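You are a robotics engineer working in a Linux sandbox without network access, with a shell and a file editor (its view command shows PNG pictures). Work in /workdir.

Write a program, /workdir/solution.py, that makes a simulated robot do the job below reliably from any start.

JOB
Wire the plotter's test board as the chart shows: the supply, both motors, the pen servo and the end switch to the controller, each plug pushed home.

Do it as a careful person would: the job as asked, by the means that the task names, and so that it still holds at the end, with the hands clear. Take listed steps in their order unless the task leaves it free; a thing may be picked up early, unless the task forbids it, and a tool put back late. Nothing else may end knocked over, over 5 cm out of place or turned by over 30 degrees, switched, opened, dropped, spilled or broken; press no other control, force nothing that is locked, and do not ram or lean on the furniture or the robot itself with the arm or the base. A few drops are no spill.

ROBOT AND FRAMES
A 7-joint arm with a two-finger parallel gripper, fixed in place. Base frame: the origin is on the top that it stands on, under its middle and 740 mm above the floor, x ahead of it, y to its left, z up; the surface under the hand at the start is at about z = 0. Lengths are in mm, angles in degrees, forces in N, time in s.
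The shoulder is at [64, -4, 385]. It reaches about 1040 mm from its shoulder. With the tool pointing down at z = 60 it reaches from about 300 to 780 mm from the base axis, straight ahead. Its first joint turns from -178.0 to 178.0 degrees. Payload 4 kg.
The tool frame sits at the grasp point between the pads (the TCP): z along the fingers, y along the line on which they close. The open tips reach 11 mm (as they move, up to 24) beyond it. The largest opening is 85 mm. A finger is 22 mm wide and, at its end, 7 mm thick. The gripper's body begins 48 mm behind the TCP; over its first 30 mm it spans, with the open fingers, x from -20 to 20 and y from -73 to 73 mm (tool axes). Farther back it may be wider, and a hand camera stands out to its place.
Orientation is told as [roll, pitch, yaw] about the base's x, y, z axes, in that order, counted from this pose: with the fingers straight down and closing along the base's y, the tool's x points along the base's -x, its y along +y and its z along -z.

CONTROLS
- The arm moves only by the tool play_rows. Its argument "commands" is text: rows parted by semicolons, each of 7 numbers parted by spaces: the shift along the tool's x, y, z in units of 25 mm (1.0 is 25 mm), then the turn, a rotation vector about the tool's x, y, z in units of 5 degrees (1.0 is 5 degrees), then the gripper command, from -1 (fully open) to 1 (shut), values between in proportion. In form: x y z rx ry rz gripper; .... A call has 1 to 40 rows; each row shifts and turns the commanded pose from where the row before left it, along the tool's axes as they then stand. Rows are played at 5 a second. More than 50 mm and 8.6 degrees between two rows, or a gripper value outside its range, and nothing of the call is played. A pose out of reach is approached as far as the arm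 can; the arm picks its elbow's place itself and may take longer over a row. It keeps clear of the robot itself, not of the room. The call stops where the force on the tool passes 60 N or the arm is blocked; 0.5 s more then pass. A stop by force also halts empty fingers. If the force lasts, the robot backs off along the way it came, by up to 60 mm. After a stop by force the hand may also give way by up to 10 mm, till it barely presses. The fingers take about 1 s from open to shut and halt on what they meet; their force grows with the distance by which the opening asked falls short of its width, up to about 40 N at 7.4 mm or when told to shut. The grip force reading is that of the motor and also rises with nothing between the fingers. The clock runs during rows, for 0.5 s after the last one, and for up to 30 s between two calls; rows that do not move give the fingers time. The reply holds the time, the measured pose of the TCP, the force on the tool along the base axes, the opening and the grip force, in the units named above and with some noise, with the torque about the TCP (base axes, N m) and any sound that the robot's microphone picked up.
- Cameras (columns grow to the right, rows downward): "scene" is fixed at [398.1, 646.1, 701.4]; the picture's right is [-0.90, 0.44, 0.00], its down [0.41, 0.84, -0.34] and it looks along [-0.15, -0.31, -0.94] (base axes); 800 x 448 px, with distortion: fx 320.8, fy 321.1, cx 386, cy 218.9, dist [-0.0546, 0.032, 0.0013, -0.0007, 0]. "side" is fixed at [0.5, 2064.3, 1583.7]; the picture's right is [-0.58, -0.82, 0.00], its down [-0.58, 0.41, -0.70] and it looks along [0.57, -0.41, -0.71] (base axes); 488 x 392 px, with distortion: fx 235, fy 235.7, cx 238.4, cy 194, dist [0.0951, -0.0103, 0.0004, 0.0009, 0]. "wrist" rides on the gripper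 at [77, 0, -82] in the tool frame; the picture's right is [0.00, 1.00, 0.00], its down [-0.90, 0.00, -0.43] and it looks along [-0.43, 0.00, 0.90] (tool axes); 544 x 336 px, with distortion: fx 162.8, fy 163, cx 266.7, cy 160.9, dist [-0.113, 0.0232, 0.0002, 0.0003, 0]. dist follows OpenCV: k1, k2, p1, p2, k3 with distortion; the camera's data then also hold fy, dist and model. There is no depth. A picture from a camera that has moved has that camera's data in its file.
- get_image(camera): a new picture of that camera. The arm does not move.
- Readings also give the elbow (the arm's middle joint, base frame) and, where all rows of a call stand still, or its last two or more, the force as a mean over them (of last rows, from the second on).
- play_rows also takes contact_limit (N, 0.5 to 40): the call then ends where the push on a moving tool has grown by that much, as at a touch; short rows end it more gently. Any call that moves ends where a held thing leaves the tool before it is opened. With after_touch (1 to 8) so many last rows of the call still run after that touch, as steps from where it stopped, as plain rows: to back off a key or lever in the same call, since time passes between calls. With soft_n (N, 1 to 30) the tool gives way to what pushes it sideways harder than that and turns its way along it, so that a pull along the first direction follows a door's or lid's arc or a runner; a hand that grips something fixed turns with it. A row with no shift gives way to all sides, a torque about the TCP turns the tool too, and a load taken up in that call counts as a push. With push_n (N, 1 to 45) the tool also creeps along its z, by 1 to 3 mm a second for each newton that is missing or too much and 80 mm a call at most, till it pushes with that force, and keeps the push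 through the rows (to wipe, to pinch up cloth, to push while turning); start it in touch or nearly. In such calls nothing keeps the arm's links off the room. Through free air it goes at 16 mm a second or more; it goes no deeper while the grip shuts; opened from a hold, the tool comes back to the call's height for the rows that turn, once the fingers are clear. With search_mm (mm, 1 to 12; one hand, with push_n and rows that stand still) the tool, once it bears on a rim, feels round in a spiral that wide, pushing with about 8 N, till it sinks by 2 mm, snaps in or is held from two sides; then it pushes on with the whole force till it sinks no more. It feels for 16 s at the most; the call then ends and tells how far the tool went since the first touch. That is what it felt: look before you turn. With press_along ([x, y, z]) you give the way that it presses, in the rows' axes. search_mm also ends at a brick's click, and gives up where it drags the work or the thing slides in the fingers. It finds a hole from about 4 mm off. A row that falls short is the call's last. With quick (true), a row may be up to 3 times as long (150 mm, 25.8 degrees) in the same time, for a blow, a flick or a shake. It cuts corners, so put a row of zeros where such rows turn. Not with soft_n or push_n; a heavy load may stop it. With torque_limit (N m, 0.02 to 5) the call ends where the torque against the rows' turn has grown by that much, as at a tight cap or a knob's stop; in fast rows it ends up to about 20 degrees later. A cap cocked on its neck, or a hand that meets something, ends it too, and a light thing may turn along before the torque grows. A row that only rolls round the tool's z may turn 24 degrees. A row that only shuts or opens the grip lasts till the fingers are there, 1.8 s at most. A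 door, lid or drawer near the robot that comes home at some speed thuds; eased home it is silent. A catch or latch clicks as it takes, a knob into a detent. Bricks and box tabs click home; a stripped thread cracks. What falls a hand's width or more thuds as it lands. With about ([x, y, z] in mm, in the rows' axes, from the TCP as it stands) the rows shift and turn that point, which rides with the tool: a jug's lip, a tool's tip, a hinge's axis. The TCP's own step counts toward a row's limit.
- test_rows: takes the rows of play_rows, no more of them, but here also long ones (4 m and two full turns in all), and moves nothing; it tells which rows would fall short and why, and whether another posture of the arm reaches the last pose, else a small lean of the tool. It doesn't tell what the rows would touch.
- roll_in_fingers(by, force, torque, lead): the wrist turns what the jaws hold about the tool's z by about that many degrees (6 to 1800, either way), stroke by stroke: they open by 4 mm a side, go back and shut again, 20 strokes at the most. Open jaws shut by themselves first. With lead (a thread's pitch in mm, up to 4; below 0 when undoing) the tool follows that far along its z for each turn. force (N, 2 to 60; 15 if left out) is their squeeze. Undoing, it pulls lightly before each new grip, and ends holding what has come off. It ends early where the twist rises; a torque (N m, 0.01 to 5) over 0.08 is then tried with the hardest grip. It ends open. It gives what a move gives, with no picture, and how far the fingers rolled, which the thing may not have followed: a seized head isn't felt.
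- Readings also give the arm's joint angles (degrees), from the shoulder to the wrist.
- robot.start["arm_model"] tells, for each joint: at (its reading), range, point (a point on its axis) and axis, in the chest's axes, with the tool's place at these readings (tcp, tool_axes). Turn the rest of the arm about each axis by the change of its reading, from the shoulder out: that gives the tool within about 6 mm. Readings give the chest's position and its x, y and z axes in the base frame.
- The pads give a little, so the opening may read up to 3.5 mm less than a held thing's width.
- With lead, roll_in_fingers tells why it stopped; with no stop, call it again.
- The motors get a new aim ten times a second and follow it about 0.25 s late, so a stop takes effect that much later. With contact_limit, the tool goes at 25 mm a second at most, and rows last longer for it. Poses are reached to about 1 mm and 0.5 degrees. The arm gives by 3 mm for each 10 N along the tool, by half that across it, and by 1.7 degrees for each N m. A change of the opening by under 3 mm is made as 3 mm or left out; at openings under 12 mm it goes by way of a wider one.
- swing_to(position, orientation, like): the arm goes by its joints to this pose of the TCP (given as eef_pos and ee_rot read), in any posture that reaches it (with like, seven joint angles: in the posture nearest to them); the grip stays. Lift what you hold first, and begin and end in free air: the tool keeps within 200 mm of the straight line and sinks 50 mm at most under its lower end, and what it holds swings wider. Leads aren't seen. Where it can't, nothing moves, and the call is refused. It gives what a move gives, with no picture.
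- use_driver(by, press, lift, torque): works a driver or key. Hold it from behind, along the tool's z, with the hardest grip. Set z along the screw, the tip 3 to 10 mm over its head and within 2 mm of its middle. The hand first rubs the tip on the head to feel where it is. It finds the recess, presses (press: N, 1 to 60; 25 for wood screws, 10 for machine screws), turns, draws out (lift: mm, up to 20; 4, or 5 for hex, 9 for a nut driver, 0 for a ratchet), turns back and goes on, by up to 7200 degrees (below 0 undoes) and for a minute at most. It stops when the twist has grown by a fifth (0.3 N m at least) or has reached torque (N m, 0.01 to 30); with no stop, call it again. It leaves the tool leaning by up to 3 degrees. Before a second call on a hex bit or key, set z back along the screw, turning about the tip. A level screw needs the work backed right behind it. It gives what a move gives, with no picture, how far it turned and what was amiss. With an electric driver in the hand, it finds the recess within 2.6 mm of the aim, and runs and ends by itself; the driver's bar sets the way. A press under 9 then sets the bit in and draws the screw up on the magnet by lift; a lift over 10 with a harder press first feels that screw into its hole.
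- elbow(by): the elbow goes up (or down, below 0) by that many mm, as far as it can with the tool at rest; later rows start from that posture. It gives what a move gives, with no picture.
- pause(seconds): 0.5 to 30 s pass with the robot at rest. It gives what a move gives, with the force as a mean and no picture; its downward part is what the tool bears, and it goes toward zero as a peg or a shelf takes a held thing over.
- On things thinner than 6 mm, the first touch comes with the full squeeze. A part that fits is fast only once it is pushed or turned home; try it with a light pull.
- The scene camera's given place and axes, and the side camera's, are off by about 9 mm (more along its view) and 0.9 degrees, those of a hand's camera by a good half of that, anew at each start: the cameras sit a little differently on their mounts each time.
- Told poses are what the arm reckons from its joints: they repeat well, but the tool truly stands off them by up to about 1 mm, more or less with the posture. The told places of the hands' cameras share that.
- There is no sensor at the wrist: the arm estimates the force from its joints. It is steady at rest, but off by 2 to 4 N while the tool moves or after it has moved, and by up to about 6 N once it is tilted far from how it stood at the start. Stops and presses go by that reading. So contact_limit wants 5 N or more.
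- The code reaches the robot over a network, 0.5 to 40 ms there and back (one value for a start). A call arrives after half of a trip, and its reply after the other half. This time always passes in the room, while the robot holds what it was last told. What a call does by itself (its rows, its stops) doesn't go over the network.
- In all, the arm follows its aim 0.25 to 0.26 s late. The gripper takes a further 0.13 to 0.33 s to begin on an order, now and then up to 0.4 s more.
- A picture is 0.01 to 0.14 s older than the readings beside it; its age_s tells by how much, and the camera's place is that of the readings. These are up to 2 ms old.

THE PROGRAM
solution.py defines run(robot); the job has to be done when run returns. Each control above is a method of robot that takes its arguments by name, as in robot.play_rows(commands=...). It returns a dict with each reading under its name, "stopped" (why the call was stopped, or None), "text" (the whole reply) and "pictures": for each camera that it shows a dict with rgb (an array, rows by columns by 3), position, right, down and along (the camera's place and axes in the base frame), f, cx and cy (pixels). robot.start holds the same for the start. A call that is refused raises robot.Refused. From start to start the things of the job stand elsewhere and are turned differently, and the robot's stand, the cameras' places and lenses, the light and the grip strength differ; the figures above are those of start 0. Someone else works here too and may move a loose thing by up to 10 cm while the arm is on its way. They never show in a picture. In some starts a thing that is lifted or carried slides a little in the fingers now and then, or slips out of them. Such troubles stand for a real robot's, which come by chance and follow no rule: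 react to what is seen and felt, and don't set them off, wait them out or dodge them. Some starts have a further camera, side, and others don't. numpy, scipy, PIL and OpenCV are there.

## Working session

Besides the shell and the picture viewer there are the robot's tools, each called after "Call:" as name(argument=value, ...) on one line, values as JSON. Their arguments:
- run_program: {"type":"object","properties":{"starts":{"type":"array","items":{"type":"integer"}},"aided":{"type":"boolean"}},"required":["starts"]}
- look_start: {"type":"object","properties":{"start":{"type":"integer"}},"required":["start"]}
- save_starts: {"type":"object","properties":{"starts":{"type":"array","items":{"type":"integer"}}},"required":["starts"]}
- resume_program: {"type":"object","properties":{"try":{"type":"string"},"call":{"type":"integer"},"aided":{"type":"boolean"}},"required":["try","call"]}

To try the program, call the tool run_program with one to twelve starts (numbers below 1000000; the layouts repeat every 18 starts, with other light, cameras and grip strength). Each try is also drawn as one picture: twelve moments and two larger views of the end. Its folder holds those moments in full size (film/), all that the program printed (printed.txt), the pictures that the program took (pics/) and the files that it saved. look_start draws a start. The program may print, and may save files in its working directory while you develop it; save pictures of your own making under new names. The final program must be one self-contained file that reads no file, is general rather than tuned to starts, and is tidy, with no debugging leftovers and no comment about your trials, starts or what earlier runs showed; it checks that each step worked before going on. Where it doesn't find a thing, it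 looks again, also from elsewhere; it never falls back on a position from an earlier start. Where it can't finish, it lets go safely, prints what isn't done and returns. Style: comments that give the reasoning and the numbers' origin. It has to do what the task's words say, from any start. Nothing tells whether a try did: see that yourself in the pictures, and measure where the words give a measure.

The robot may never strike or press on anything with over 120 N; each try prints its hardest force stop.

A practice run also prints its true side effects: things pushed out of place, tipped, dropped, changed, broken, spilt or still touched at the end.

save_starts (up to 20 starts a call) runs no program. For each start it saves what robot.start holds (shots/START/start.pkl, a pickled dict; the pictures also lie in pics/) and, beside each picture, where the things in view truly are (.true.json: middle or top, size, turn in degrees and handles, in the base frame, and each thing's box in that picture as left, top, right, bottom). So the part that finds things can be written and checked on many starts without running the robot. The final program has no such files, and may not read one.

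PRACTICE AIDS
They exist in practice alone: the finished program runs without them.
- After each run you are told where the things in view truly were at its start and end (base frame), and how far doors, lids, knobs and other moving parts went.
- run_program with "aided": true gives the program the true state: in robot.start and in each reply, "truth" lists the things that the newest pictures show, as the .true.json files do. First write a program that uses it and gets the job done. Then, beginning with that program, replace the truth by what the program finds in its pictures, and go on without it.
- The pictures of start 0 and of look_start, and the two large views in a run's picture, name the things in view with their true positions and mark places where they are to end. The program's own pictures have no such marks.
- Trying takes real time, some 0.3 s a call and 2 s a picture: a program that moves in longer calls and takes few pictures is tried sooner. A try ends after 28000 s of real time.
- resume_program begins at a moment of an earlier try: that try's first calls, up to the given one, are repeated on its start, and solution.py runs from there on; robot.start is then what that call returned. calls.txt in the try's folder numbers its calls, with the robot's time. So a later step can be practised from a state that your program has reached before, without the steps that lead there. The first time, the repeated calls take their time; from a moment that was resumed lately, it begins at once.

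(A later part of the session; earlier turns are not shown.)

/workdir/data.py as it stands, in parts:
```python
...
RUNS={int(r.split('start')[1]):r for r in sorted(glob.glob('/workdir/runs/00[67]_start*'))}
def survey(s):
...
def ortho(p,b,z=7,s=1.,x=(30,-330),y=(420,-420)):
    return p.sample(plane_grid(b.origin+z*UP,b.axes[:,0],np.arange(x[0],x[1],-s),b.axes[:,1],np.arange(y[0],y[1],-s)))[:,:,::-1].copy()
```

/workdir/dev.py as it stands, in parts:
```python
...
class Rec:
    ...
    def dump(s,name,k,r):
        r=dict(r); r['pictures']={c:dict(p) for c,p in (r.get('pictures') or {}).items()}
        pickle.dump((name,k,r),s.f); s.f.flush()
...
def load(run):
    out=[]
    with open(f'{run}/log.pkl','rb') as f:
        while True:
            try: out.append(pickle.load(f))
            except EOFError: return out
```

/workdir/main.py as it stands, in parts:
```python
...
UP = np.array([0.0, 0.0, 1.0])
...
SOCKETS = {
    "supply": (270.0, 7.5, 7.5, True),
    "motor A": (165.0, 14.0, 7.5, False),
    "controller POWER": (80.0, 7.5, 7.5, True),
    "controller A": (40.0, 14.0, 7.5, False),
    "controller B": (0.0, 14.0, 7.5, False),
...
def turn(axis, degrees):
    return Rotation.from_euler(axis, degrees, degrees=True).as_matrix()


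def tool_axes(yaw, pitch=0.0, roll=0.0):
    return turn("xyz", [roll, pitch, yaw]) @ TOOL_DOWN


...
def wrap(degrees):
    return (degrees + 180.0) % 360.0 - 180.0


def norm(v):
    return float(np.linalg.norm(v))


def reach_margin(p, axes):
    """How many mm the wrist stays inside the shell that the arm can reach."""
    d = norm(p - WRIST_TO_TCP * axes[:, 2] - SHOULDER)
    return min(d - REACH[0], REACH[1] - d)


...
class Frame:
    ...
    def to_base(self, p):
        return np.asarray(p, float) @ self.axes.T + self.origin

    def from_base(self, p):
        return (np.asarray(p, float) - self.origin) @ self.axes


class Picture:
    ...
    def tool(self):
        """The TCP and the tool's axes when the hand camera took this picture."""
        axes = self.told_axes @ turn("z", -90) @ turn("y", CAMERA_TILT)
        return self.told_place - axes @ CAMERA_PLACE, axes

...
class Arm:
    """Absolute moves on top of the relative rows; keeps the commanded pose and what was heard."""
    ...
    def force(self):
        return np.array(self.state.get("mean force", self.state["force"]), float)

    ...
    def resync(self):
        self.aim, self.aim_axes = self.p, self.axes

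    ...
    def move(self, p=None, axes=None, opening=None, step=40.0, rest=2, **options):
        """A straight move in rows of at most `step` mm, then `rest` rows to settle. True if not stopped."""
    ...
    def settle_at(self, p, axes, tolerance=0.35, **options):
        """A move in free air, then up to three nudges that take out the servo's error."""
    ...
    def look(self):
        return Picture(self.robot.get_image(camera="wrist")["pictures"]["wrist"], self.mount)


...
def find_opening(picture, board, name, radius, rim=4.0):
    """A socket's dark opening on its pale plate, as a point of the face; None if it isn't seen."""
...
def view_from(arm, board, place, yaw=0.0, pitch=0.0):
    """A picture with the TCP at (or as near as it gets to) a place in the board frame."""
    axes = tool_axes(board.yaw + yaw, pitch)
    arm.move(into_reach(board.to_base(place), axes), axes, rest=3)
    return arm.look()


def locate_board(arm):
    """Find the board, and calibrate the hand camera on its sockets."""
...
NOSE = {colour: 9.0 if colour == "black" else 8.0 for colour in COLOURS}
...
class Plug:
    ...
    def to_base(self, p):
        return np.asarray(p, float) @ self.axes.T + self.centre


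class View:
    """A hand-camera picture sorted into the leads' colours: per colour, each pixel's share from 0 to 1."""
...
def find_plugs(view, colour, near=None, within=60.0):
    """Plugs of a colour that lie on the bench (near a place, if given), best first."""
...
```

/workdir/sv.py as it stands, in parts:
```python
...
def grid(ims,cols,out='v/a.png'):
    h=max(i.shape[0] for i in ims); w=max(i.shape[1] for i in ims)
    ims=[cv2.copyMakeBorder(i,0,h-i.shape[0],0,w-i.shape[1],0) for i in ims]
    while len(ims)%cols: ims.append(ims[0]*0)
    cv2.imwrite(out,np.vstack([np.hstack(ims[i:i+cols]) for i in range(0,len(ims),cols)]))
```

```bash
cd /workdir && cat src/b_board.py
```

```text
def find_lid(picture):
    """The controller's red lid as (centre, bearing of its long side, misfit), or None."""
    step = 3.0
    xs, ys = np.arange(-300, 1000, step), np.arange(-1000, 1000, step)
    grid = plane_grid(LID_CENTRE[2] * UP, np.eye(3)[0], xs, np.eye(3)[1], ys)
    r, g, b = cv2.GaussianBlur(picture.sample(grid).astype(np.float32), (0, 0), 0.7).transpose(2, 0, 1)
    # Red, unlike wood or orange, has about as little green as blue.
    red = ((r > 1.55 * g) & (r > 50) & (g - b < 0.3 * (r - g))).astype(np.uint8)
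    red = cv2.morphologyEx(red, cv2.MORPH_CLOSE, np.ones((3, 3), np.uint8))
    best = None
    for contour in cv2.findContours(red, cv2.RETR_EXTERNAL, cv2.CHAIN_APPROX_NONE)[0]:
        if cv2.contourArea(contour) * step ** 2 < 0.35 * LID_SIZE[0] * LID_SIZE[1]:
            continue
        filled = cv2.drawContours(np.zeros_like(red), [contour], 0, 1, -1)
        cells = np.argwhere(cv2.morphologyEx(filled, cv2.MORPH_OPEN, np.ones((5, 5), np.uint8)))
        if len(cells) < 20:
            continue
        centre, size, angle = cv2.minAreaRect((cells * step + [xs[0], ys[0]]).astype(np.float32))
        misfit = abs(max(size) / LID_SIZE[0] - 1) + abs(min(size) / LID_SIZE[1] - 1)
        if norm(centre - SHOULDER[:2]) < 900 and misfit < 0.7 and (best is None or misfit < best[2]):
            best = (np.append(centre, 0.0), angle + (90 if size[1] > size[0] else 0), misfit)
    return best


def board_from_lid(lid, toward):
    """The board frame whose y axis (to the supply) points most nearly along `toward`."""
    centre, angle, _ = lid
    yaw = angle - 90 if heading(angle) @ toward > 0 else angle + 90
    return Frame(centre - LID_CENTRE[0] * heading(yaw), wrap(yaw))


def socket_place(board, name):
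    return board.to_base([0.0, SOCKETS[name][0], SOCKET_Z])


def peak(score):
    """Row and column of a score's maximum to a fraction of a cell; None if it lies on the rim."""
    i, j = np.unravel_index(score.argmax(), score.shape)
    if not (0 < i < score.shape[0] - 1 and 0 < j < score.shape[1] - 1):
        return None
    offsets = [(a - c) / (2 * min(a - 2 * score[i, j] + c, -1e-9))
               for a, c in ((score[i - 1, j], score[i + 1, j]), (score[i, j - 1], score[i, j + 1]))]
    return i + offsets[0], j + offsets[1]


def match_on_face(picture, board, centre, pattern, step, radius):
    """Where a pattern (rows up, columns along y) lies on the sockets' face near `centre`, and how well."""
    pad = int(radius / step)
    zs, ys = ((np.arange(n + 2 * pad) - (n + 2 * pad - 1) / 2) * step for n in pattern.shape)
    grey = picture.rgb.astype(np.float32).mean(2)
    face = picture.sample(plane_grid(centre, UP, zs, board.axes[:, 1], ys), grey, cv2.INTER_CUBIC)
    score = cv2.matchTemplate(face, pattern.astype(np.float32), cv2.TM_CCOEFF_NORMED)
    at = peak(score)
    if at is None:
        return centre, 0.0
    return centre + ((at[0] - pad) * UP + (at[1] - pad) * board.axes[:, 1]) * step, float(score.max())


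def opening_mask(name, z, y):
    _, width, height, is_round = SOCKETS[name]
    return np.hypot(y, z) < width / 2 if is_round else (abs(y) < width / 2) & (abs(z) < height / 2)


def find_opening(picture, board, name, radius, rim=4.0):
    """A socket's dark opening on its pale plate, as a point of the face; None if it isn't seen."""
    centre = socket_place(board, name)
    if not picture.sees(centre, 12):
        return None
    step = 0.25
    z, y = np.meshgrid(*(np.arange(-s / 2 - rim, s / 2 + rim + 0.01, step) for s in SOCKETS[name][2:0:-1]),
                       indexing="ij")
    pattern = cv2.GaussianBlur(1 - opening_mask(name, z, y).astype(np.float32), (0, 0), 0.8 / step)
    point, score = match_on_face(picture, board, centre, pattern, step, radius)
    return point if score > 0.8 else None


def find_controller_face(picture, board):
    """The controller's row of five plates over five labels, as (shift of the face, score)."""
    z, y = np.meshgrid(np.arange(-28.0, 16.5), np.arange(-102.0, 102.5), indexing="ij")
    pattern = np.zeros(z.shape, np.float32)
    for name, (at, *_) in SOCKETS.items():
        if name.startswith("controller"):
            pattern[(abs(y - at) < 11.5) & (abs(z) < 11) & ~opening_mask(name, z, y - at)] = 1
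            pattern[(abs(y - at) < 17) & (z > -27) & (z < -14)] = 0.7
    centre = board.to_base([0.0, 0.0, SOCKET_Z + z.mean()])
    point, score = match_on_face(picture, board, centre, cv2.GaussianBlur(pattern, (0, 0), 1.2), 1.0, 28)
    return point - centre, score


def fit_board(pictures, board, mount):
    """Board frame and hand-camera mount that best explain the openings in all pictures.

    Returns them with the number of openings that fit and their rms error in pixels."""
    x = np.r_[board.origin, board.yaw, mount]
    for radius in (5.0, 2.5):
        seen = []
        for picture in pictures:
            picture.set_mount(x[4:])
            shift, score = find_controller_face(picture, board) if radius > 3 else (0.0, 0.0)
            near = Frame(board.origin + (shift if score > 0.5 else 0.0), board.yaw)
            found = {name: find_opening(picture, near, name, radius) for name in SOCKETS}
            names = [name for name in SOCKETS if found[name] is not None]
            if names:
                seen.append((picture, names, picture.project([found[name] for name in names])))
        if not seen:
            return board, mount, 0, np.inf

        def errors(x):
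            frame, out = Frame(x[:3], x[3]), []
            for picture, names, uv in seen:
                picture.set_mount(x[4:])
                out.append((picture.project([socket_place(frame, name) for name in names]) - uv).ravel())
            # Weak priors, weighed against 0.25 px: the mount is off by some 5 mm and 10 mrad, the bench by 1 mm.
            return np.r_[np.concatenate(out), x[4:7] * 0.05, x[7:] * 0.025, x[2] * 0.25]

        x = least_squares(errors, x, loss="soft_l1", f_scale=0.4).x
        board = Frame(x[:3], x[3])
    miss = np.hypot(*errors(x)[:-7].reshape(-1, 2).T)
    good = miss[miss < 1.0]
    return board, x[4:], len(good), float(np.sqrt(np.mean(good ** 2))) if len(good) else np.inf


def view_from(arm, board, place, yaw=0.0, pitch=0.0):
    """A picture with the TCP at (or as near as it gets to) a place in the board frame."""
    axes = tool_axes(board.yaw + yaw, pitch)
    arm.move(into_reach(board.to_base(place), axes), axes, rest=3)
    return arm.look()


def locate_board(arm):
    """Find the board, and calibrate the hand camera on its sockets."""
    high = 370.0   # the chart is 265 mm tall, and a swing may sink by 50 mm
    lids = [find_lid(Picture(data)) for name, data in arm.robot.start["pictures"].items() if name != "side"]
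    lids = sorted((lid for lid in lids if lid), key=lambda lid: lid[2])
    arm.move(into_reach(np.append(arm.p[:2], high), tool_axes(0)), tool_axes(0), opening=85.0, rest=0)
    for azimuth in (None, 0.0, -50.0, 50.0, -100.0, 100.0):
        if azimuth is not None:
            arm.swing(np.append(SHOULDER[:2], high) + 450 * heading(azimuth), azimuth - 120)
            lids = [lid for lid in [find_lid(arm.look())] if lid]
        if not lids:
            continue
        # The lid doesn't tell front from back; the side with the sockets shows on looking.
        outward = lids[0][0] - SHOULDER
        for toward in (outward, -outward):
            board = board_from_lid(lids[0], toward)
            arm.swing(into_reach(board.to_base([-130.0, 0.0, high]), tool_axes(0)), board.yaw)
            picture = view_from(arm, board, [-130.0, 0.0, 290.0])
            lid = find_lid(picture)
            if lid is None:
                break
            board = board_from_lid(lid, board.axes[:, 1])
            if find_controller_face(picture, board)[1] < 0.45:
                continue
            # Turns about two axes make all six of the mount's errors show.
            pictures = [view_from(arm, board, *view) for view in (
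                ([-95.0, 0.0, 130.0], 0.0, -20.0), ([-60.0, -60.0, 95.0], 40.0, 0.0),
                ([-55.0, 0.0, 85.0], 0.0, 0.0), ([-60.0, 60.0, 95.0], -40.0, 0.0),
                ([-75.0, 60.0, 85.0], 0.0, -25.0))]
            for some in (pictures[:1], pictures):
                board, mount, count, rms = fit_board(some, board, np.zeros(6))
            if count >= 14 and rms < 0.5:
                arm.mount = mount
                return board
            arm.move(np.append(arm.aim[:2], high), tool_axes(board.yaw), rest=0)
    return None
```

```bash
cd /workdir && cat src/c_plugs.py && cat build.py dev.py data.py sv.py tdet.py solution.py
```

```text
# Hue in degrees, after the bench has been made grey; black is told by its darkness.
HUES = {"red": 2.0, "orange": 29.0, "green": 140.0, "blue": 223.0}
COLOURS = ("black", *HUES)
BODY = np.array([26.0, 16.0, 13.0])   # a plug's body: length, width, height
NOSE = {colour: 9.0 if colour == "black" else 8.0 for colour in COLOURS}
TIP = 24.0   # how far the nearly shut finger tips reach beyond the TCP


def box(x, y, z):
    return np.array([[a, b, c] for a in x for b in y for c in z], float)


def rod(x0, r0, x1, r1):
    angles = np.radians(np.arange(0, 360, 45))
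    return np.array([[x, r * np.cos(a), r * np.sin(a)] for x, r in ((x0, r0), (x1, r1)) for a in angles])


# Convex parts of a plug about the body's middle, nose toward +x: the body (less 0.3 mm
# for its rounded edges), the strain relief and the first stretch of cable.
PLUG_PARTS = (box(*((-s, s) for s in BODY / 2 - 0.3)), rod(-13, 3.6, -22, 2.5), rod(-22, 2.0, -30, 2.0))


def gripper_parts(opening):
    """Convex parts of the hand in the tool frame, a little oversize."""
    parts = [box((-40, 40), (-45, 45), (-110, -46))]
    tip = TIP - 13 * (opening / 85) ** 3
    for side in (-1, 1):
        inner = side * opening / 2
        parts.append(box((-11.5, 11.5), (inner, inner + side * 8), (tip - 38, tip + 0.5)))
        parts.append(np.r_[box((-14, 14), (inner + side * 6, inner + side * 13), (tip - 12,)),
                           box((-14, 14), (inner + side * 2, inner + side * 22), (tip - 38,))])
        parts.append(np.r_[box((-20, 20), (inner, inner + side * 27), (tip - 37,)),
                           box((-20, 20), (side * 5, side * 55 + inner / 2), (-60,))])
    return parts


def draw_hull(mask, picture, points):
    """Mark the outline of a convex solid; its points are joined by pieces, as the lens bends lines."""
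    i, j = np.triu_indices(len(points), 1)
    share = np.linspace(0, 1, 7)[:, None, None]
    uv = picture.project(points[i] * share + points[j] * (1 - share)).reshape(-1, 2)
    uv = uv[uv[:, 0] > -5e3]
    if len(uv) > 2:
        cv2.fillConvexPoly(mask, cv2.convexHull(np.round(uv * 8).astype(np.int32)), 1, shift=3)
    return mask


class Plug:
    """A plug's pose: the middle of its body and its axes (x out of the nose, y across its width)."""

    def __init__(self, colour, centre, axes, score=0.0):
        self.colour, self.centre, self.axes, self.score = colour, np.array(centre, float), axes, score

    @property
    def yaw(self):
        return bearing(self.axes[:, 0])

    def to_base(self, p):
        return np.asarray(p, float) @ self.axes.T + self.centre


class View:
    """A hand-camera picture sorted into the leads' colours: per colour, each pixel's share from 0 to 1."""

    def __init__(self, picture, board, opening):
        self.picture, self.board = picture, board
        shape = picture.rgb.shape[:2]
        tcp, axes = picture.tool()
        self.hand, fixed = np.zeros(shape, np.uint8), np.zeros(shape, np.uint8)
        for part in gripper_parts(opening):
            draw_hull(self.hand, picture, part @ axes.T + tcp)
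        for y in range(-340, 330, 67):
            draw_hull(fixed, picture, board.to_base(box((-6, 400), (y, y + 67), (0, 14))))
            draw_hull(fixed, picture, board.to_base(box((0, 400), (y, y + 67), (14, 90))))
        self.hand = cv2.dilate(self.hand, np.ones((3, 3), np.uint8)) > 0
        self.hidden = self.hand | (cv2.dilate(fixed, np.ones((3, 3), np.uint8)) > 0)

        bench = plane_grid(board.origin, board.axes[:, 0], np.arange(-220.0, -10, 4),
                           board.axes[:, 1], np.arange(-400.0, 400, 4))
        clear = picture.sees(bench) & (picture.sample(bench, self.hidden.astype(np.uint8)) == 0)
        samples = picture.sample(bench)[clear] if clear.sum() > 50 else picture.rgb[~self.hand]
        grey = np.maximum(np.median(samples, axis=0), 1).astype(np.float32)
        self.balanced = cv2.GaussianBlur(picture.rgb.astype(np.float32), (0, 0), 0.5) / grey
        hue, saturation, value = cv2.cvtColor(self.balanced, cv2.COLOR_RGB2HSV).transpose(2, 0, 1)
        # Plugs have a saturation of 0.55 to 0.8; the bench and its shadows stay under 0.12.
        tint = np.clip((saturation - 0.1) / 0.42, 0, 1) * np.clip((saturation * value - 0.05) / 0.07, 0, 1)
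        self.share = {colour: tint * (abs(wrap(hue - at)) < (13.5 if at < 90 else 35))
                      for colour, at in HUES.items()}
        # Black plugs are 0.2 to 0.45 times as bright as the bench around them.
        around = cv2.morphologyEx(np.minimum(value, 1.15), cv2.MORPH_CLOSE, np.ones((41, 41), np.uint8))
        dark = np.clip((0.78 - value / np.maximum(around, 0.5)) / 0.38, 0, 1)
        self.share["black"] = dark * np.clip(1 - 2 * tint, 0, 1)

    def evidence(self, colour):
        """+0.5 where the colour shows, -0.5 on bare bench, 0 where something else may cover it."""
        others = np.clip(sum(self.share[c] for c in HUES if c != colour), 0, 1)
        if colour != "black":
            others = np.maximum(others, np.clip(2 * self.share["black"] - 1, 0, 1))
        return ((self.share[colour] - 0.5 + 0.4 * others) * ~self.hidden).astype(np.float32)


def outline_distance(uv, u, v):
    """Signed distance (px, below 0 inside) of pixels to the convex outline of some picture points."""
    hull = cv2.convexHull(uv.astype(np.float32))[:, 0].astype(float)
    if len(hull) < 3:
        return np.full(np.broadcast(u, v).shape, 1e3)
    edge = np.roll(hull, -1, 0) - hull
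    n = np.c_[edge[:, 1], -edge[:, 0]] / np.hypot(*edge.T)[:, None]
    return (u[..., None] * n[:, 0] + v[..., None] * n[:, 1] - (hull * n).sum(1)).max(-1)


def silhouette(picture, plug, parts=PLUG_PARTS, margin=3):
    """A plug's soft silhouette as (window of the picture, shares); None if it's out of the picture."""
    uvs = [picture.project(plug.to_base(part)) for part in parts]
    every = np.concatenate(uvs)
    low = np.maximum(np.floor(every.min(0)).astype(int) - margin, 0)
    high = np.minimum(np.ceil(every.max(0)).astype(int) + margin + 1, picture.rgb.shape[1::-1])
    if every.min() < -5e3 or (high <= low).any():
        return None
    u, v = np.arange(low[0], high[0], dtype=float)[None, :], np.arange(low[1], high[1], dtype=float)[:, None]
    distance = np.min([outline_distance(uv, u, v) for uv in uvs], axis=0)
    return np.s_[low[1]:high[1], low[0]:high[0]], np.clip(0.5 - distance / 2.0, 0, 1)


def agreement(picture, evidence, plug):
    """How well a plug's silhouette covers its colour: (sum of the evidence, silhouette's area)."""
    shown = silhouette(picture, plug)
    return (0.0, 1.0) if shown is None else (float((evidence[shown[0]] * shown[1]).sum()), float(shown[1].sum()) + 1)


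def climb(function, start, steps, rounds=4):
    """Pattern search for a maximum, halving the steps each round."""
    x, steps = np.array(start, float), np.array(steps, float)
    best = function(x)
    for _ in range(rounds):
        for _ in range(12):
            before = best
            for i, sign in ((i, sign) for i in range(len(x)) for sign in (1, -1)):
                trial = x.copy()
                trial[i] += sign * steps[i]
                value = function(trial)
                if value > best:
                    x, best = trial, value
            if best == before:
                break
        steps /= 2
    return x, best


def fit_lying(view, evidence, colour, near):
    """The plug lying flat on the bench near a place that fits the picture best."""
    z = view.board.origin[2] + BODY[2] / 2

    def plug_at(x):
        return Plug(colour, [x[0], x[1], z], turn("z", x[2]))

    def fit(x):
        return agreement(view.picture, evidence, plug_at(x))[0]

    yaws = sorted(range(0, 360, 20), key=lambda yaw: -fit([near[0], near[1], yaw]))
    starts = [yaws[0], yaws[0] + 180, next(y for y in yaws if 30 < (y - yaws[0]) % 180 < 150)]
    x = max((climb(fit, [near[0], near[1], yaw], [2, 2, 10], 1) for yaw in starts), key=lambda r: r[1])[0]
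    plug = plug_at(climb(fit, x, [1, 1, 4], 3)[0])
    total, area = agreement(view.picture, evidence, plug)
    plug.score = 2 * total / area
    return plug


def find_plugs(view, colour, near=None, within=60.0):
    """Plugs of a colour that lie on the bench (near a place, if given), best first."""
    board, picture = view.board, view.picture
    evidence = view.evidence(colour)
    grid = plane_grid(board.origin + BODY[2] / 2 * UP, board.axes[:, 0], np.arange(-400.0, 0, 1.5),
                      board.axes[:, 1], np.arange(-520.0, 520, 1.5))
    allowed = picture.sees(grid, 5)
    if near is not None:
        allowed &= np.linalg.norm(grid[..., :2] - near[:2], axis=-1) < within
    disc = cv2.getStructuringElement(cv2.MORPH_ELLIPSE, (11, 11)).astype(np.float32)
    plugs = []
    for _ in range(6):
        flat = picture.sample(grid, evidence)
        # A body fills a 16 mm disc and a cable doesn't; a wide patch of the colour is no plug.
        blob = cv2.filter2D(flat, -1, disc / disc.sum()) * (allowed & (cv2.blur(flat, (41, 41)) < 0.05))
        at = np.unravel_index(blob.argmax(), blob.shape)
        if blob[at] < 0.1:
            break
        plug = fit_lying(view, evidence, colour, grid[at])
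        allowed &= np.linalg.norm(grid - grid[at], axis=-1) > 9
        if plug.score > 0.35:
            plugs.append(plug)
            window, shares = silhouette(picture, plug)
            evidence[window] = np.where(shares > 0.2, np.minimum(evidence[window], -0.1), evidence[window])
    return sorted(plugs, key=lambda plug: -plug.score)
import glob,sys
src=''.join(open(f).read() for f in sorted(glob.glob('/workdir/src/*.py')))
open('/workdir/main.py','w').write(src)
"development wrapper: records every call and reply"
import pickle,numpy as np,time
class Rec:
    def __init__(s,robot):
        s._r=robot; s.Refused=robot.Refused; s.start=robot.start; s.f=open('log.pkl','wb'); s.n=0; s.dump('start',{},robot.start); s.truth=robot.start.get('truth')
    def dump(s,name,k,r):
        r=dict(r); r['pictures']={c:dict(p) for c,p in (r.get('pictures') or {}).items()}
        pickle.dump((name,k,r),s.f); s.f.flush()
    def __getattr__(s,name):
        f=getattr(s._r,name)
        def g(**k):
            r=f(**k); s.n+=1; s.dump(name,k,r); return r
        return g
def load(run):
    out=[]
    with open(f'{run}/log.pkl','rb') as f:
        while True:
            try: out.append(pickle.load(f))
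            except EOFError: return out
import glob,pickle,dev,numpy as np,cv2
from main import *
from sv import grid
RUNS={int(r.split('start')[1]):r for r in sorted(glob.glob('/workdir/runs/00[67]_start*'))}
def survey(s):
    o,y,m=pickle.load(open(RUNS[s]+'/cal.pkl','rb')); L=dev.load(RUNS[s])
    im=[r for n,k,r in L if n=='get_image']
    T={}
    for n,k,r in L:
        tr=r.get('truth') or []
        if isinstance(tr,dict): tr=tr['things']
        for t in tr:
            if 'plug' in t['name']: T[(t['name'],tuple(t['centre']))]=t
    return Frame(o,y),[Picture(r['pictures']['wrist'],m) for r in im[-6:]],list(T.values())
def ortho(p,b,z=7,s=1.,x=(30,-330),y=(420,-420)):
    return p.sample(plane_grid(b.origin+z*UP,b.axes[:,0],np.arange(x[0],x[1],-s),b.axes[:,1],np.arange(y[0],y[1],-s)))[:,:,::-1].copy()
import sys,pickle,cv2,numpy as np
def view(run,idx,scale=1,cols=3,crop=None,out='v/a.png'):
    S=pickle.load(open(f'{run}/shots.pkl','rb')); ims=[]
    for i in idx:
        im=S[i]['pic']['rgb'][:,:,::-1].copy()
        if crop: im=im[crop[1]:crop[3],crop[0]:crop[2]]
        im=cv2.resize(im,None,fx=scale,fy=scale,interpolation=cv2.INTER_CUBIC); cv2.putText(im,f"{i} {S[i]['tag']}",(5,15),0,.5,(0,0,255),1); ims.append(im)
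    grid(ims,cols,out)
def grid(ims,cols,out='v/a.png'):
    h=max(i.shape[0] for i in ims); w=max(i.shape[1] for i in ims)
    ims=[cv2.copyMakeBorder(i,0,h-i.shape[0],0,w-i.shape[1],0) for i in ims]
    while len(ims)%cols: ims.append(ims[0]*0)
    cv2.imwrite(out,np.vstack([np.hstack(ims[i:i+cols]) for i in range(0,len(ims),cols)]))
from data import *
import time
E=[[],[]]; t0=time.time(); n=0
for s in RUNS:
    b,P,T=survey(s); seen=set()
    for k,p in enumerate(P):
        v=View(p,b,85.); n+=1
        for c in COLOURS:
            for g in find_plugs(v,c):
                tt=[(norm((np.array(t['centre'])-NOSE[c]/2*heading(t['yaw']+90)-g.centre)[:2]),i,t) for i,t in enumerate(T) if t['name'].startswith(c)]
                d,i,t=min(tt,key=lambda a:a[0]); dy=wrap(g.yaw-t['yaw']-90)
                if k<2: seen.add(i)
                if d>4 or abs(dy)>8: print(s,k,c,'score %.2f d %.1f dyaw %.0f'%(g.score,d,dy),b.from_base(g.centre).round(),p.project(g.centre).round())
                else: E[k>=2].append((g.score,d,dy,c=='black'))
    if len(seen)<10: print(s,'missed',[T[i]['name'] for i in range(10) if i not in seen])
for e in E: e=np.array(e); print(len(e),np.percentile(np.abs(e[:,:3]),[0,5,50,95,100],axis=0).T.round(2).tolist())
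print((time.time()-t0)/n)
import sys,time; sys.path.insert(0,'/workdir')
from main import *
import dev,pickle
def run(robot):
    robot=dev.Rec(robot); arm=Arm(robot)
    board=locate_board(arm)
    print('board',board.origin.round(1),round(board.yaw,2),'mount',arm.mount.round(1),'t',arm.state['time'],arm.state['joint angles'])
    print('reach',[round(reach_margin(board.to_base([-25,SOCKETS[n][0],61]),tool_axes(board.yaw))) for n in ('supply','motor A','pen servo','end switch')])
    pickle.dump((board.origin,board.yaw,arm.mount),open('cal.pkl','wb'))
    for y in (170,-170): view_from(arm,board,[-110,y,200])
    for y,x in ((-200,-110),(-70,-110),(70,-110),(220,-110)): view_from(arm,board,[x,y,100])
```

View /workdir/start0/pics/000_scene.png

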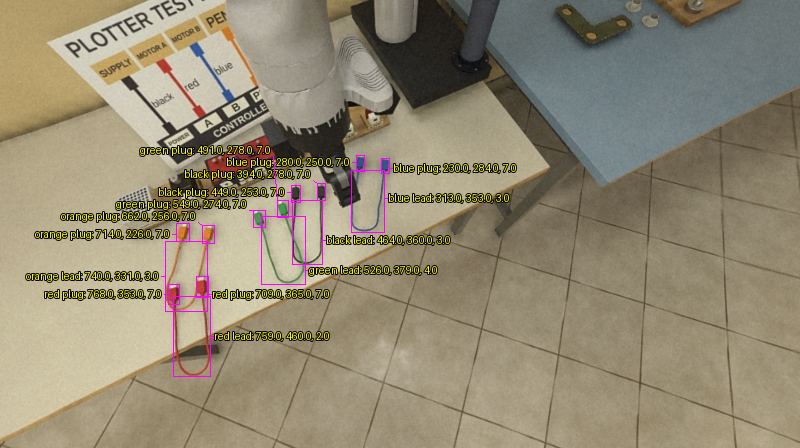

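```bash
cd /workdir && cat > ov.py <<'EOF'
from data import *
ims=[]
for s in sorted(RUNS):
    b,P,T=survey(s)
    a=ortho(P[0],b,s=1.4); c=ortho(P[1],b,s=1.4)
    w=a.shape[1]//2
    im=np.hstack([a[:,:w],c[:,w:]])
    cv2.putText(im,str(s),(5,20),0,.7,(0,0,255),2)
    ims.append(im)
grid(ims[:9],3,'v/a.png'); grid(ims[9:],3,'v/b.png')
EOF
python3 ov.py
```

```text
(no output)
```

View /workdir/v/a.png

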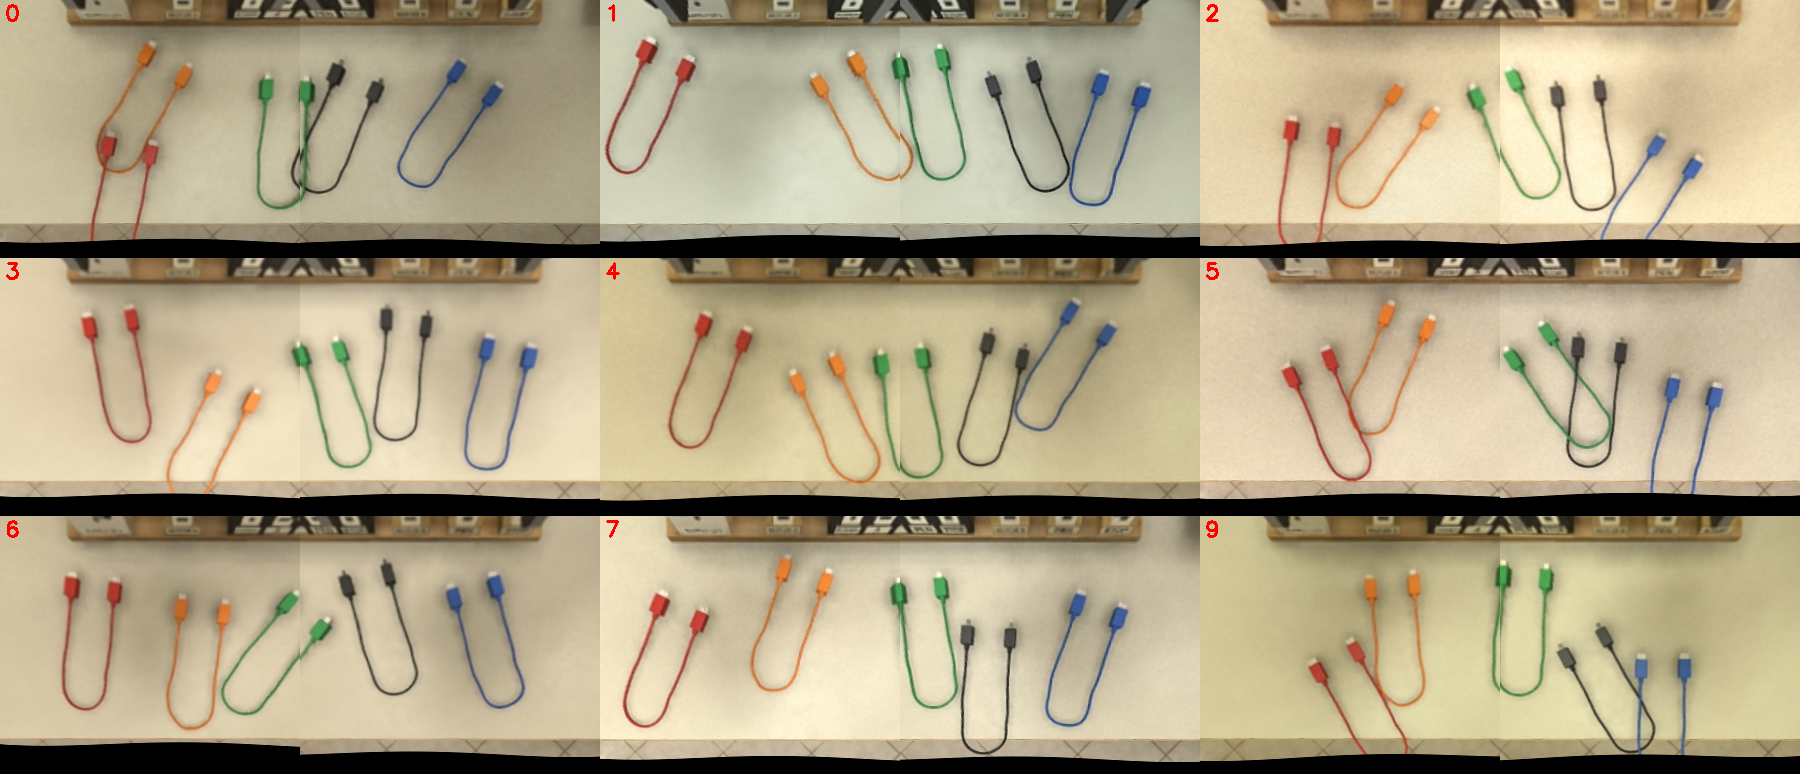

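View /workdir/v/b.png

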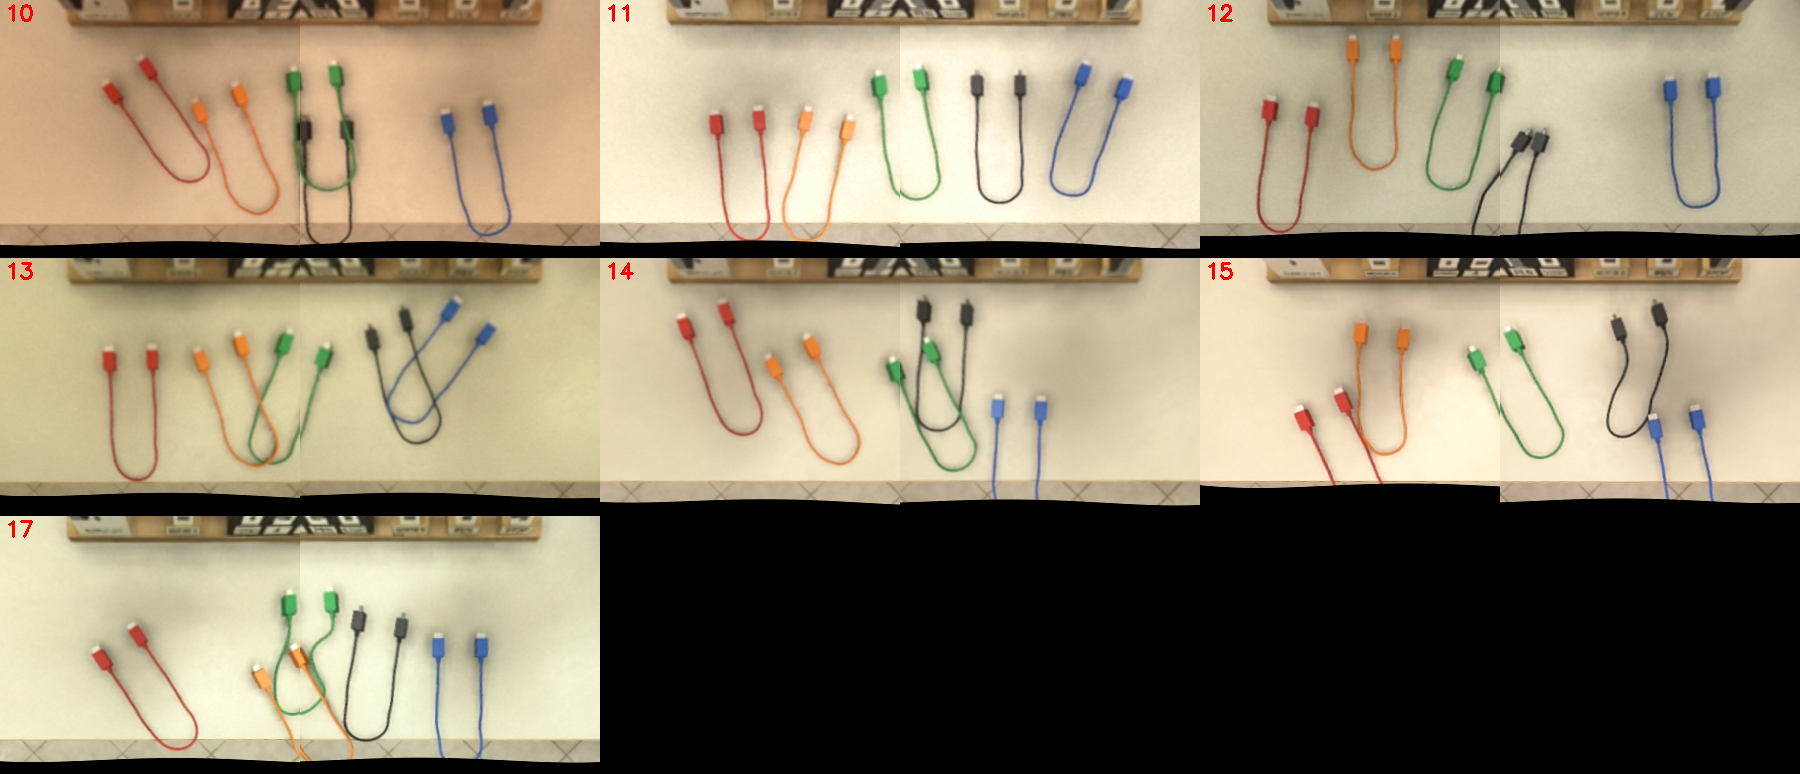

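```bash
cd /workdir && python3 - <<'EOF'
import dev,numpy as np
L=dev.load('runs/007_start6')
s=L[0][2]
for j in s['arm_model']['joints'] if isinstance(s['arm_model'],dict) and 'joints' in s['arm_model'] else [s['arm_model']]: print(j)
print(s.keys())
for n,k,r in L[-3:]: print(n,{a:(b if a!='commands' else b[:60]) for a,b in k.items()},r['text'][:700],[a for a in r])
print(L[-1][2]['truth'])
EOF
cat runs/007_start6/calls.txt | head -30; ls runs/007_start6
```

```text
{'at': [87.99, 26.62, -7.73, 93.19, 3.98, 60.47, 83.14], 'range': [[-175.0, 175.0], [-126.0, 126.0], [-175.0, 175.0], [2.0, 145.0], [-175.0, 175.0], [-117.0, 117.0], [-175.0, 175.0]], 'point': [[60.0, 0.0, -128.3], [65.4, -0.2, 0.0], [75.0, 93.8, 188.1], [72.0, 187.5, 376.6], [44.0, 367.0, 274.2], [32.8, 458.4, 222.0], [32.6, 458.4, 54.5]], 'axis': [[0.0, 0.0, 1.0], [-0.9994, 0.035, 0.0], [-0.0157, -0.4478, -0.894], [-0.9945, -0.0854, 0.0603], [0.1041, -0.8637, 0.4931], [-0.9928, -0.1197, -0.0001], [-0.0002, 0.0002, 1.0]], 'slides': [False, False, False, False, False, False, False], 'tcp': [32.7, 458.4, -87.5], 'tool_axes': [[-1.0, -0.0002, -0.0002], [-0.0002, 1.0, -0.0002], [0.0002, -0.0002, -1.0]]}
dict_keys(['stopped', 'text', 'time', 'eef_pos', 'ee_rot', 'force', 'torque', 'gripper_width', 'grasp_force', 'joint angles', 'elbow', 'chest position', 'chest axes', 'truth', 'pictures', 'arm_model'])
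get_image {'camera': 'wrist'} taken ['stopped', 'text', 'taken', 'truth', 'pictures']
play_rows {'commands': '-0.36608 1.38593 0.00000 0.00000 0.00000 0.00000 -1.00000; -'} time: 33.0
eef_pos: [672.2, 364.3, 99.6]
ee_rot: [-0.3, 0.1, -90.3]
force: [-1.5, 1.7, 1.1]
mean force: [-1.34, 1.6, 1.01]
torque: [-0.35, -0.06, 0.02]
gripper_width: 85.2
grasp_force: 0.0
joint angles: [32.6, 76.1, 10.0, 28.0, -10.2, 76.6, 62.0]
elbow: [406.9, 216.0, 485.2]
joints allow a turn about the tool's z of: [240.0, -120.0]
chest position: [-0.2, -0.0, 384.8]
chest axes: [[1.0, 0.0, 0.0], [0.0, 1.0, 0.0], [0.0, 0.0, 1.0]] ['stopped', 'text', 'time', 'eef_pos', 'ee_rot', 'force', 'mean force', 'torque', 'gripper_width', 'grasp_force', 'joint angles', 'elbow', "joints allow a turn about the tool's z of", 'chest position', 'chest axes', 'truth', 'pictures']
get_image {'camera': 'wrist'} taken ['stopped', 'text', 'taken', 'truth', 'pictures']
[{'name': 'black lead', 'centre': [380.0, 438.0, 3.0], 'corners': [[384.0, 500.0, 2.0], [342.0, 487.0, 2.0], [372.0, 354.0, 7.0], [430.0, 370.0, 7.0]], 'top_z': 7.0}, {'name': 'black plug', 'centre': [436.0, 346.0, 7.0], 'size': [16.0, 13.0, 35.0], 'yaw': -165.0, 'tilt': 90, 'foot_top_z': [0.0, 13.0]}, {'name': 'black plug', 'centre': [379.0, 330.0, 7.0], 'size': [16.0, 13.0, 35.0], 'yaw': -165.0, 'tilt': 90, 'foot_top_z': [0.0, 13.0]}, {'name': 'red lead', 'centre': [802.0, 455.0, 3.0], 'corners': [[787.0, 518.0, 2.0], [763.0, 380.0, 7.0], [823.0, 373.0, 7.0], [826.0, 514.0, 2.0]], 'top_z': 7.0}, {'name': 'red plug', 'centre': [820.0, 349.0, 7.0], 'size': [16.0, 13.0, 34.0], 'yaw': 173.0, 'tilt': 90, 'foot_top_z': [0.0, 13.0]}, {'name': 'red plug', 'centre': [760.0, 356.0, 7.0], 'size': [16.0, 13.0, 34.0], 'yaw': 173.0, 'tilt': 90, 'foot_top_z': [0.0, 13.0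]}, {'name': 'blue lead', 'centre': [229.0, 456.0, 3.0], 'corners': [[233.0, 518.0, 2.0], [188.0, 504.0, 2.0], [222.0, 371.0, 7.0], [280.0, 387.0, 7.0]], 'top_z': 7.0}, {'name': 'blue plug', 'centre': [286.0, 364.0, 7.0], 'size': [16.0, 13.0, 34.0], 'yaw': -164.0, 'tilt': 90, 'foot_top_z': [0.0, 13.0]}, {'name': 'blue plug', 'centre': [229.0, 348.0, 7.0], 'size': [16.0, 13.0, 34.0], 'yaw': -164.0, 'tilt': 90, 'foot_top_z': [0.0, 13.0]}, {'name': 'orange lead', 'centre': [651.0, 486.0, 3.0], 'corners': [[633.0, 545.0, 2.0], [611.0, 411.0, 7.0], [671.0, 403.0, 7.0], [674.0, 544.0, 2.0]], 'top_z': 7.0}, {'name': 'orange plug', 'centre': [668.0, 380.0, 7.0], 'size': [16.0, 13.0, 34.0], 'yaw': 173.0, 'tilt': 90, 'foot_top_z': [0.0, 13.0]}, {'name': 'orange plug', 'centre': [608.0, 387.0, 7.0], 'size': [16.0, 13.0, 34.0], 'yaw': 173.0, 'tilt': 90, 'foot_top_z': [0.0, 13.0]}, {'name': 'green lead', 'centre': [557.0, 472.0, 3.0], 'corners': [[568.0, 531.0, 2.0], [484.0, 428.0, 7.0], [532.0, 391.0, 7.0], [609.0, 505.0, 2.0]], 'top_z': 7.0}, {'name': 'green plug', 'centre': [517.0, 372.0, 7.0], 'size': [16.0, 13.0, 34.0], 'yaw': 142.0, 'tilt': 90, 'foot_top_z': [0.0, 13.0]}, {'name': 'green plug', 'centre': [470.0, 409.0, 7.0], 'size': [16.0, 13.0, 34.0], 'yaw': 142.0, 'tilt': 90, 'foot_top_z': [0.0, 13.0]}, {'name': 'wiring chart', 'centre': [376.0, 47.0, 133.0], 'size': [420.0, 193.0, 265.0], 'yaw': 175.0, 'tilt': 0, 'foot_top_z': [0.0, 265.0]}]
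1 1.3 s play_rows
2 3.8 s swing_to
3 4.8 s pause
4 5.9 s play_rows
5 7.4 s play_rows
6 7.5 s get_image
7 9.7 s play_rows
8 9.8 s get_image
9 12.1 s play_rows
10 12.1 s get_image
11 14.2 s play_rows
12 14.2 s get_image
13 16.6 s play_rows
14 16.6 s get_image
15 18.9 s play_rows
16 18.9 s get_image
17 22.6 s play_rows
18 22.6 s get_image
19 25.6 s play_rows
20 25.6 s get_image
21 27.3 s play_rows
22 27.3 s get_image
23 29.3 s play_rows
24 29.3 s get_image
25 31.2 s play_rows
26 31.2 s get_image
27 33.0 s play_rows
28 33.0 s get_image
cal.pkl
calls.txt
film
film.png
log.pkl
pics
printed.txt
solution.py
```

```bash
cd /workdir && cat >> dev.py <<'EOF'
def tag(robot,name,**k):
    pickle.dump(('tag',dict(name=name,**k),{}),robot.f); robot.f.flush()
EOF
cat > solution.py <<'EOF'
import sys,time; sys.path.insert(0,'/workdir')
from main import *
import dev,pickle
WIRING={'red':('motor A','controller A'),'blue':('controller B','motor B'),'orange':('controller PEN','pen servo'),'green':('controller STOP','end switch'),'black':('supply','controller POWER')}
def run(robot):
    robot=dev.Rec(robot); arm=Arm(robot)
    board=locate_board(arm)
    dev.tag(robot,'cal',o=board.origin,y=board.yaw,m=arm.mount)
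    def survey(c):
        arm.move(np.append(arm.aim[:2],max(arm.aim[2],120)),opening=85,rest=0)
        out=[]
        for y in (170,-170):
            dev.tag(robot,'overview')
            v=View(view_from(arm,board,[-110,y,200]),board,85.)
            for g in find_plugs(v,c):
                q=board.from_base(g.centre)
                if q[1]*np.sign(y)>-30 and g.score>0.55 and q[0]<-40 and all(norm(g.centre-o.centre)>12 for o in out): out.append(g)
        return out
    def pick(g):
        for i in range(3):
            axes=tool_axes(g.yaw); p=g.centre-2*g.axes[:,0]; p[2]=board.origin[2]+80
            if reach_margin(p,axes)<-8: print('out of reach'); return None
            arm.move(p,axes,opening=34,rest=3)
            dev.tag(robot,'hover',c=g.colour)
            f=find_plugs(View(arm.look(),board,34.),g.colour,g.centre,25)
            if not f: print('lost'); return None
            h=f[0]
            if abs(wrap(h.yaw-g.yaw))>150: h.axes=h.axes@turn('z',180)
            d=norm(h.centre-g.centre); g=h
            if d<4: break
        axes=tool_axes(g.yaw); p=g.centre-2*g.axes[:,0]; p[2]=board.origin[2]+42
        arm.move(p,axes,rest=2)
        p[2]=board.origin[2]+18
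        arm.move(p,axes,step=3,rest=0,contact_limit=7)
        arm.move(rest=3)
        dev.tag(robot,'touch')
        z=arm.p[2]; f=arm.force[2]
        arm.resync(); p[2]=z+1.5; arm.move(p,axes,rest=2)
        arm.move(opening=0,rest=5)
        zg=arm.p[2]
        dev.tag(robot,'gripped',c=g.colour,g=(g.centre,g.axes)); arm.look()
        print(g.colour,'touch z %.1f f %.1f grip z %.1f w %.1f'%(z,f,zg,arm.width),end=' | ')
        held=(g.centre-arm.p)@arm.axes; held[2]=zg-6.5-(z-24.3)
        arm.move(arm.aim+70*UP,rest=2)
        dev.tag(robot,'lifted',c=g.colour); arm.look()
        return zg,-held[0]
    def insert(c,name,zg,ahead):
        axes=tool_axes(board.yaw); ahead+=13+NOSE[c]
        p=board.to_base([-14-ahead,SOCKETS[name][0],0]); p[2]=zg+36
        arm.move(np.append(p[:2],95),axes,rest=0,step=25)
        arm.move(p,axes,rest=3)
        dev.tag(robot,'prepose',c=c,s=name); pic=arm.look()
        hole=find_opening(pic,board,name,3,2.5)
        if hole is not None:
            tcp,ax=pic.tool(); dy=(hole-(tcp+ax@[-ahead,0.28,18.5]))@board.axes[:,1]
            p=p+(dy+(arm.p-p)@board.axes[:,1])*board.axes[:,1]
            print('dy %.1f holez %.1f'%(dy,hole[2]),end=' ')
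        else: print('nohole',end=' ')
        X=board.axes[:,0]
        arm.settle_at(p+10*X,axes)
        dev.tag(robot,'near',c=c,s=name); arm.look()
        f0=arm.force; n=len(arm.heard); log=[]
        for d in np.arange(2,30,2.):
            arm.move(p+(10+d)*X,axes,rest=2)
            f=-(arm.force-f0)@X; log.append((round(float(board.from_base(arm.p)[0]+ahead),1),round(float(f),1)))
            if len(arm.heard)>n or f>24: break
        print(name,log[1:],arm.heard[n:])
        dev.tag(robot,'pushed',c=c,s=name); arm.look()
        arm.move(arm.aim-f/2.8*X,rest=2)
        arm.move(opening=28,rest=4)
        arm.move(arm.aim+45*UP,rest=2)
        dev.tag(robot,'after',c=c,s=name); arm.look()
    for c in ['red','blue','orange','green','black']:
        names=list(WIRING[c]); 
        for k in range(2):
            G=survey(c)
            if not G: print('no plug',c); break
            s=1 if c in('blue','black') else -1
            g=max(G,key=lambda g:s*board.from_base(g.centre)[1])
            name=max(names,key=lambda n:s*SOCKETS[n][0]); names.remove(name)
            r=pick(g)
            if r: insert(c,name,*r)
    survey('red')
    print(arm.heard)
EOF
python3 build.py
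```

```text
(no output)
```

Call:
run_program(starts=[11], aided=true)

```text
start 11: the program ran to its end; ended at 377 s after 306 calls; force stops 0; side effects: none; picture: runs/008_start11/film.png
truly, at the start (base frame, mm): black lead middle [312.0, 472.0, 3.0]; black plug middle [343.0, 368.0, 7.0], turned 180.0 degrees; black plug middle [283.0, 368.0, 7.0], turned 180.0 degrees; red lead middle [668.0, 524.0, 3.0]; red plug middle [708.0, 423.0, 7.0], turned -175.0 degrees; red plug middle [648.0, 418.0, 7.0], turned -175.0 degrees; blue lead middle [198.0, 462.0, 3.0]; blue plug middle [194.0, 354.0, 7.0], turned 161.0 degrees; blue plug middle [137.0, 374.0, 7.0], turned 161.0 degrees; orange lead middle [575.0, 526.0, 3.0]; orange plug middle [583.0, 419.0, 7.0], turned 168.0 degrees; orange plug middle [524.0, 431.0, 7.0], turned 168.0 degrees; green lead middle [436.0, 468.0, 3.0]; green plug middle [481.0, 370.0, 7.0], turned -172.0 degrees; green plug middle [422.0, 361.0, 7.0], turned -172.0 degrees; wiring chart middle [390.0, 18.0, 133.0], turned 179.0 degrees
truly, at the end (base frame, mm): black lead middle [623.0, 385.0, 28.0]; black plug middle [720.0, 292.0, 42.0], turned -179.0 degrees; black plug middle [531.0, 296.0, 43.0], turned 178.0 degrees; red lead middle [552.0, 347.0, 25.0]; red plug middle [602.0, 440.0, 7.0], turned 125.0 degrees; red plug middle [490.0, 292.0, 42.0], turned 180.0 degrees; blue lead middle [373.0, 388.0, 24.0]; blue plug middle [450.0, 292.0, 42.0], turned -180.0 degrees; blue plug middle [295.0, 292.0, 42.0], turned 179.0 degrees; orange lead middle [411.0, 413.0, 5.0]; orange plug middle [571.0, 386.0, 7.0], turned -111.0 degrees; orange plug middle [274.0, 321.0, 7.0], turned 132.0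 degrees; green lead middle [446.0, 472.0, 3.0]; green plug middle [476.0, 369.0, 7.0], turned -175.0 degrees; green plug middle [427.0, 368.0, 7.0], turned -178.0 degrees; wiring chart middle [390.0, 18.0, 133.0], turned 179.0 degrees
red touch z 23.8 f 0.9 grip z 25.9 w 16.0 | dy 0.4 holez 42.3 controller A [(-0.2, 0.5), (1.0, 2.2), (1.8, 3.5), (2.3, 5.5), (2.4, 7.7), (3.1, 9.5), (4.1, 10.6), (4.8, 12.7), (9.1, 10.7)] ['snap']
out of reach
blue touch z 23.6 f 1.5 grip z 24.7 w 16.0 | dy 0.1 holez 42.2 controller B [(-0.3, 2.2), (0.2, 3.0), (0.4, 4.4), (1.1, 6.3), (1.6, 8.1), (2.8, 9.7), (3.5, 12.1), (7.6, 10.3)] ['snap']
blue touch z 23.5 f 1.7 grip z 25.0 w 16.0 | dy 0.3 holez 42.2 motor B [(-0.1, 0.8), (1.1, 2.4), (2.2, 4.2), (2.5, 6.7), (3.0, 9.0), (4.2, 10.1), (4.7, 11.6), (5.2, 13.3), (9.1, 10.8)] ['snap']
orange touch z 26.9 f 1.1 grip z 28.4 w 16.0 | dy 0.2 holez 42.2 pen servo [(0.6, 0.2), (1.3, 2.4), (1.4, 4.9), (1.5, 7.4), (1.6, 10.3), (1.7, 12.8), (1.9, 15.2), (2.0, 17.4), (2.1, 20.3), (2.2, 23.4), (2.2, 25.9)] []
orange touch z 36.4 f 1.4 grip z 37.2 w 0.0 | nohole controller PEN [(-0.2, -0.2), (2.1, -0.4), (4.2, -0.3), (5.9, 1.1), (8.0, 1.2), (9.8, 0.7), (12.0, 0.6), (12.4, 2.7), (12.4, 5.6), (12.5, 7.5), (12.6, 10.8), (12.6, 14.1), (12.7, 17.1)] []
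no plug green
black touch z 26.8 f 1.8 grip z 28.0 w 16.0 | dy -0.2 holez 42.4 supply [(-0.1, 1.1), (0.4, 3.8), (1.6, 4.7), (2.2, 6.3), (2.5, 9.2), (2.9, 10.2), (4.4, 11.2), (5.1, 13.0), (5.5, 14.7), (9.1, 13.1)] ['snap']
black touch z 27.5 f 3.0 grip z 29.1 w 19.5 | dy 0.5 holez 42.2 controller POWER [(0.1, 0.7), (1.6, 0.1), (2.6, 2.7), (2.9, 4.9), (3.9, 6.4), (4.7, 7.6), (4.8, 9.6), (7.0, 10.1), (7.4, 12.0), (7.8, 14.0), (8.0, 16.0), (8.3, 18.5), (8.4, 20.4)] []
['snap', 'snap', 'snap', 'snap']
```

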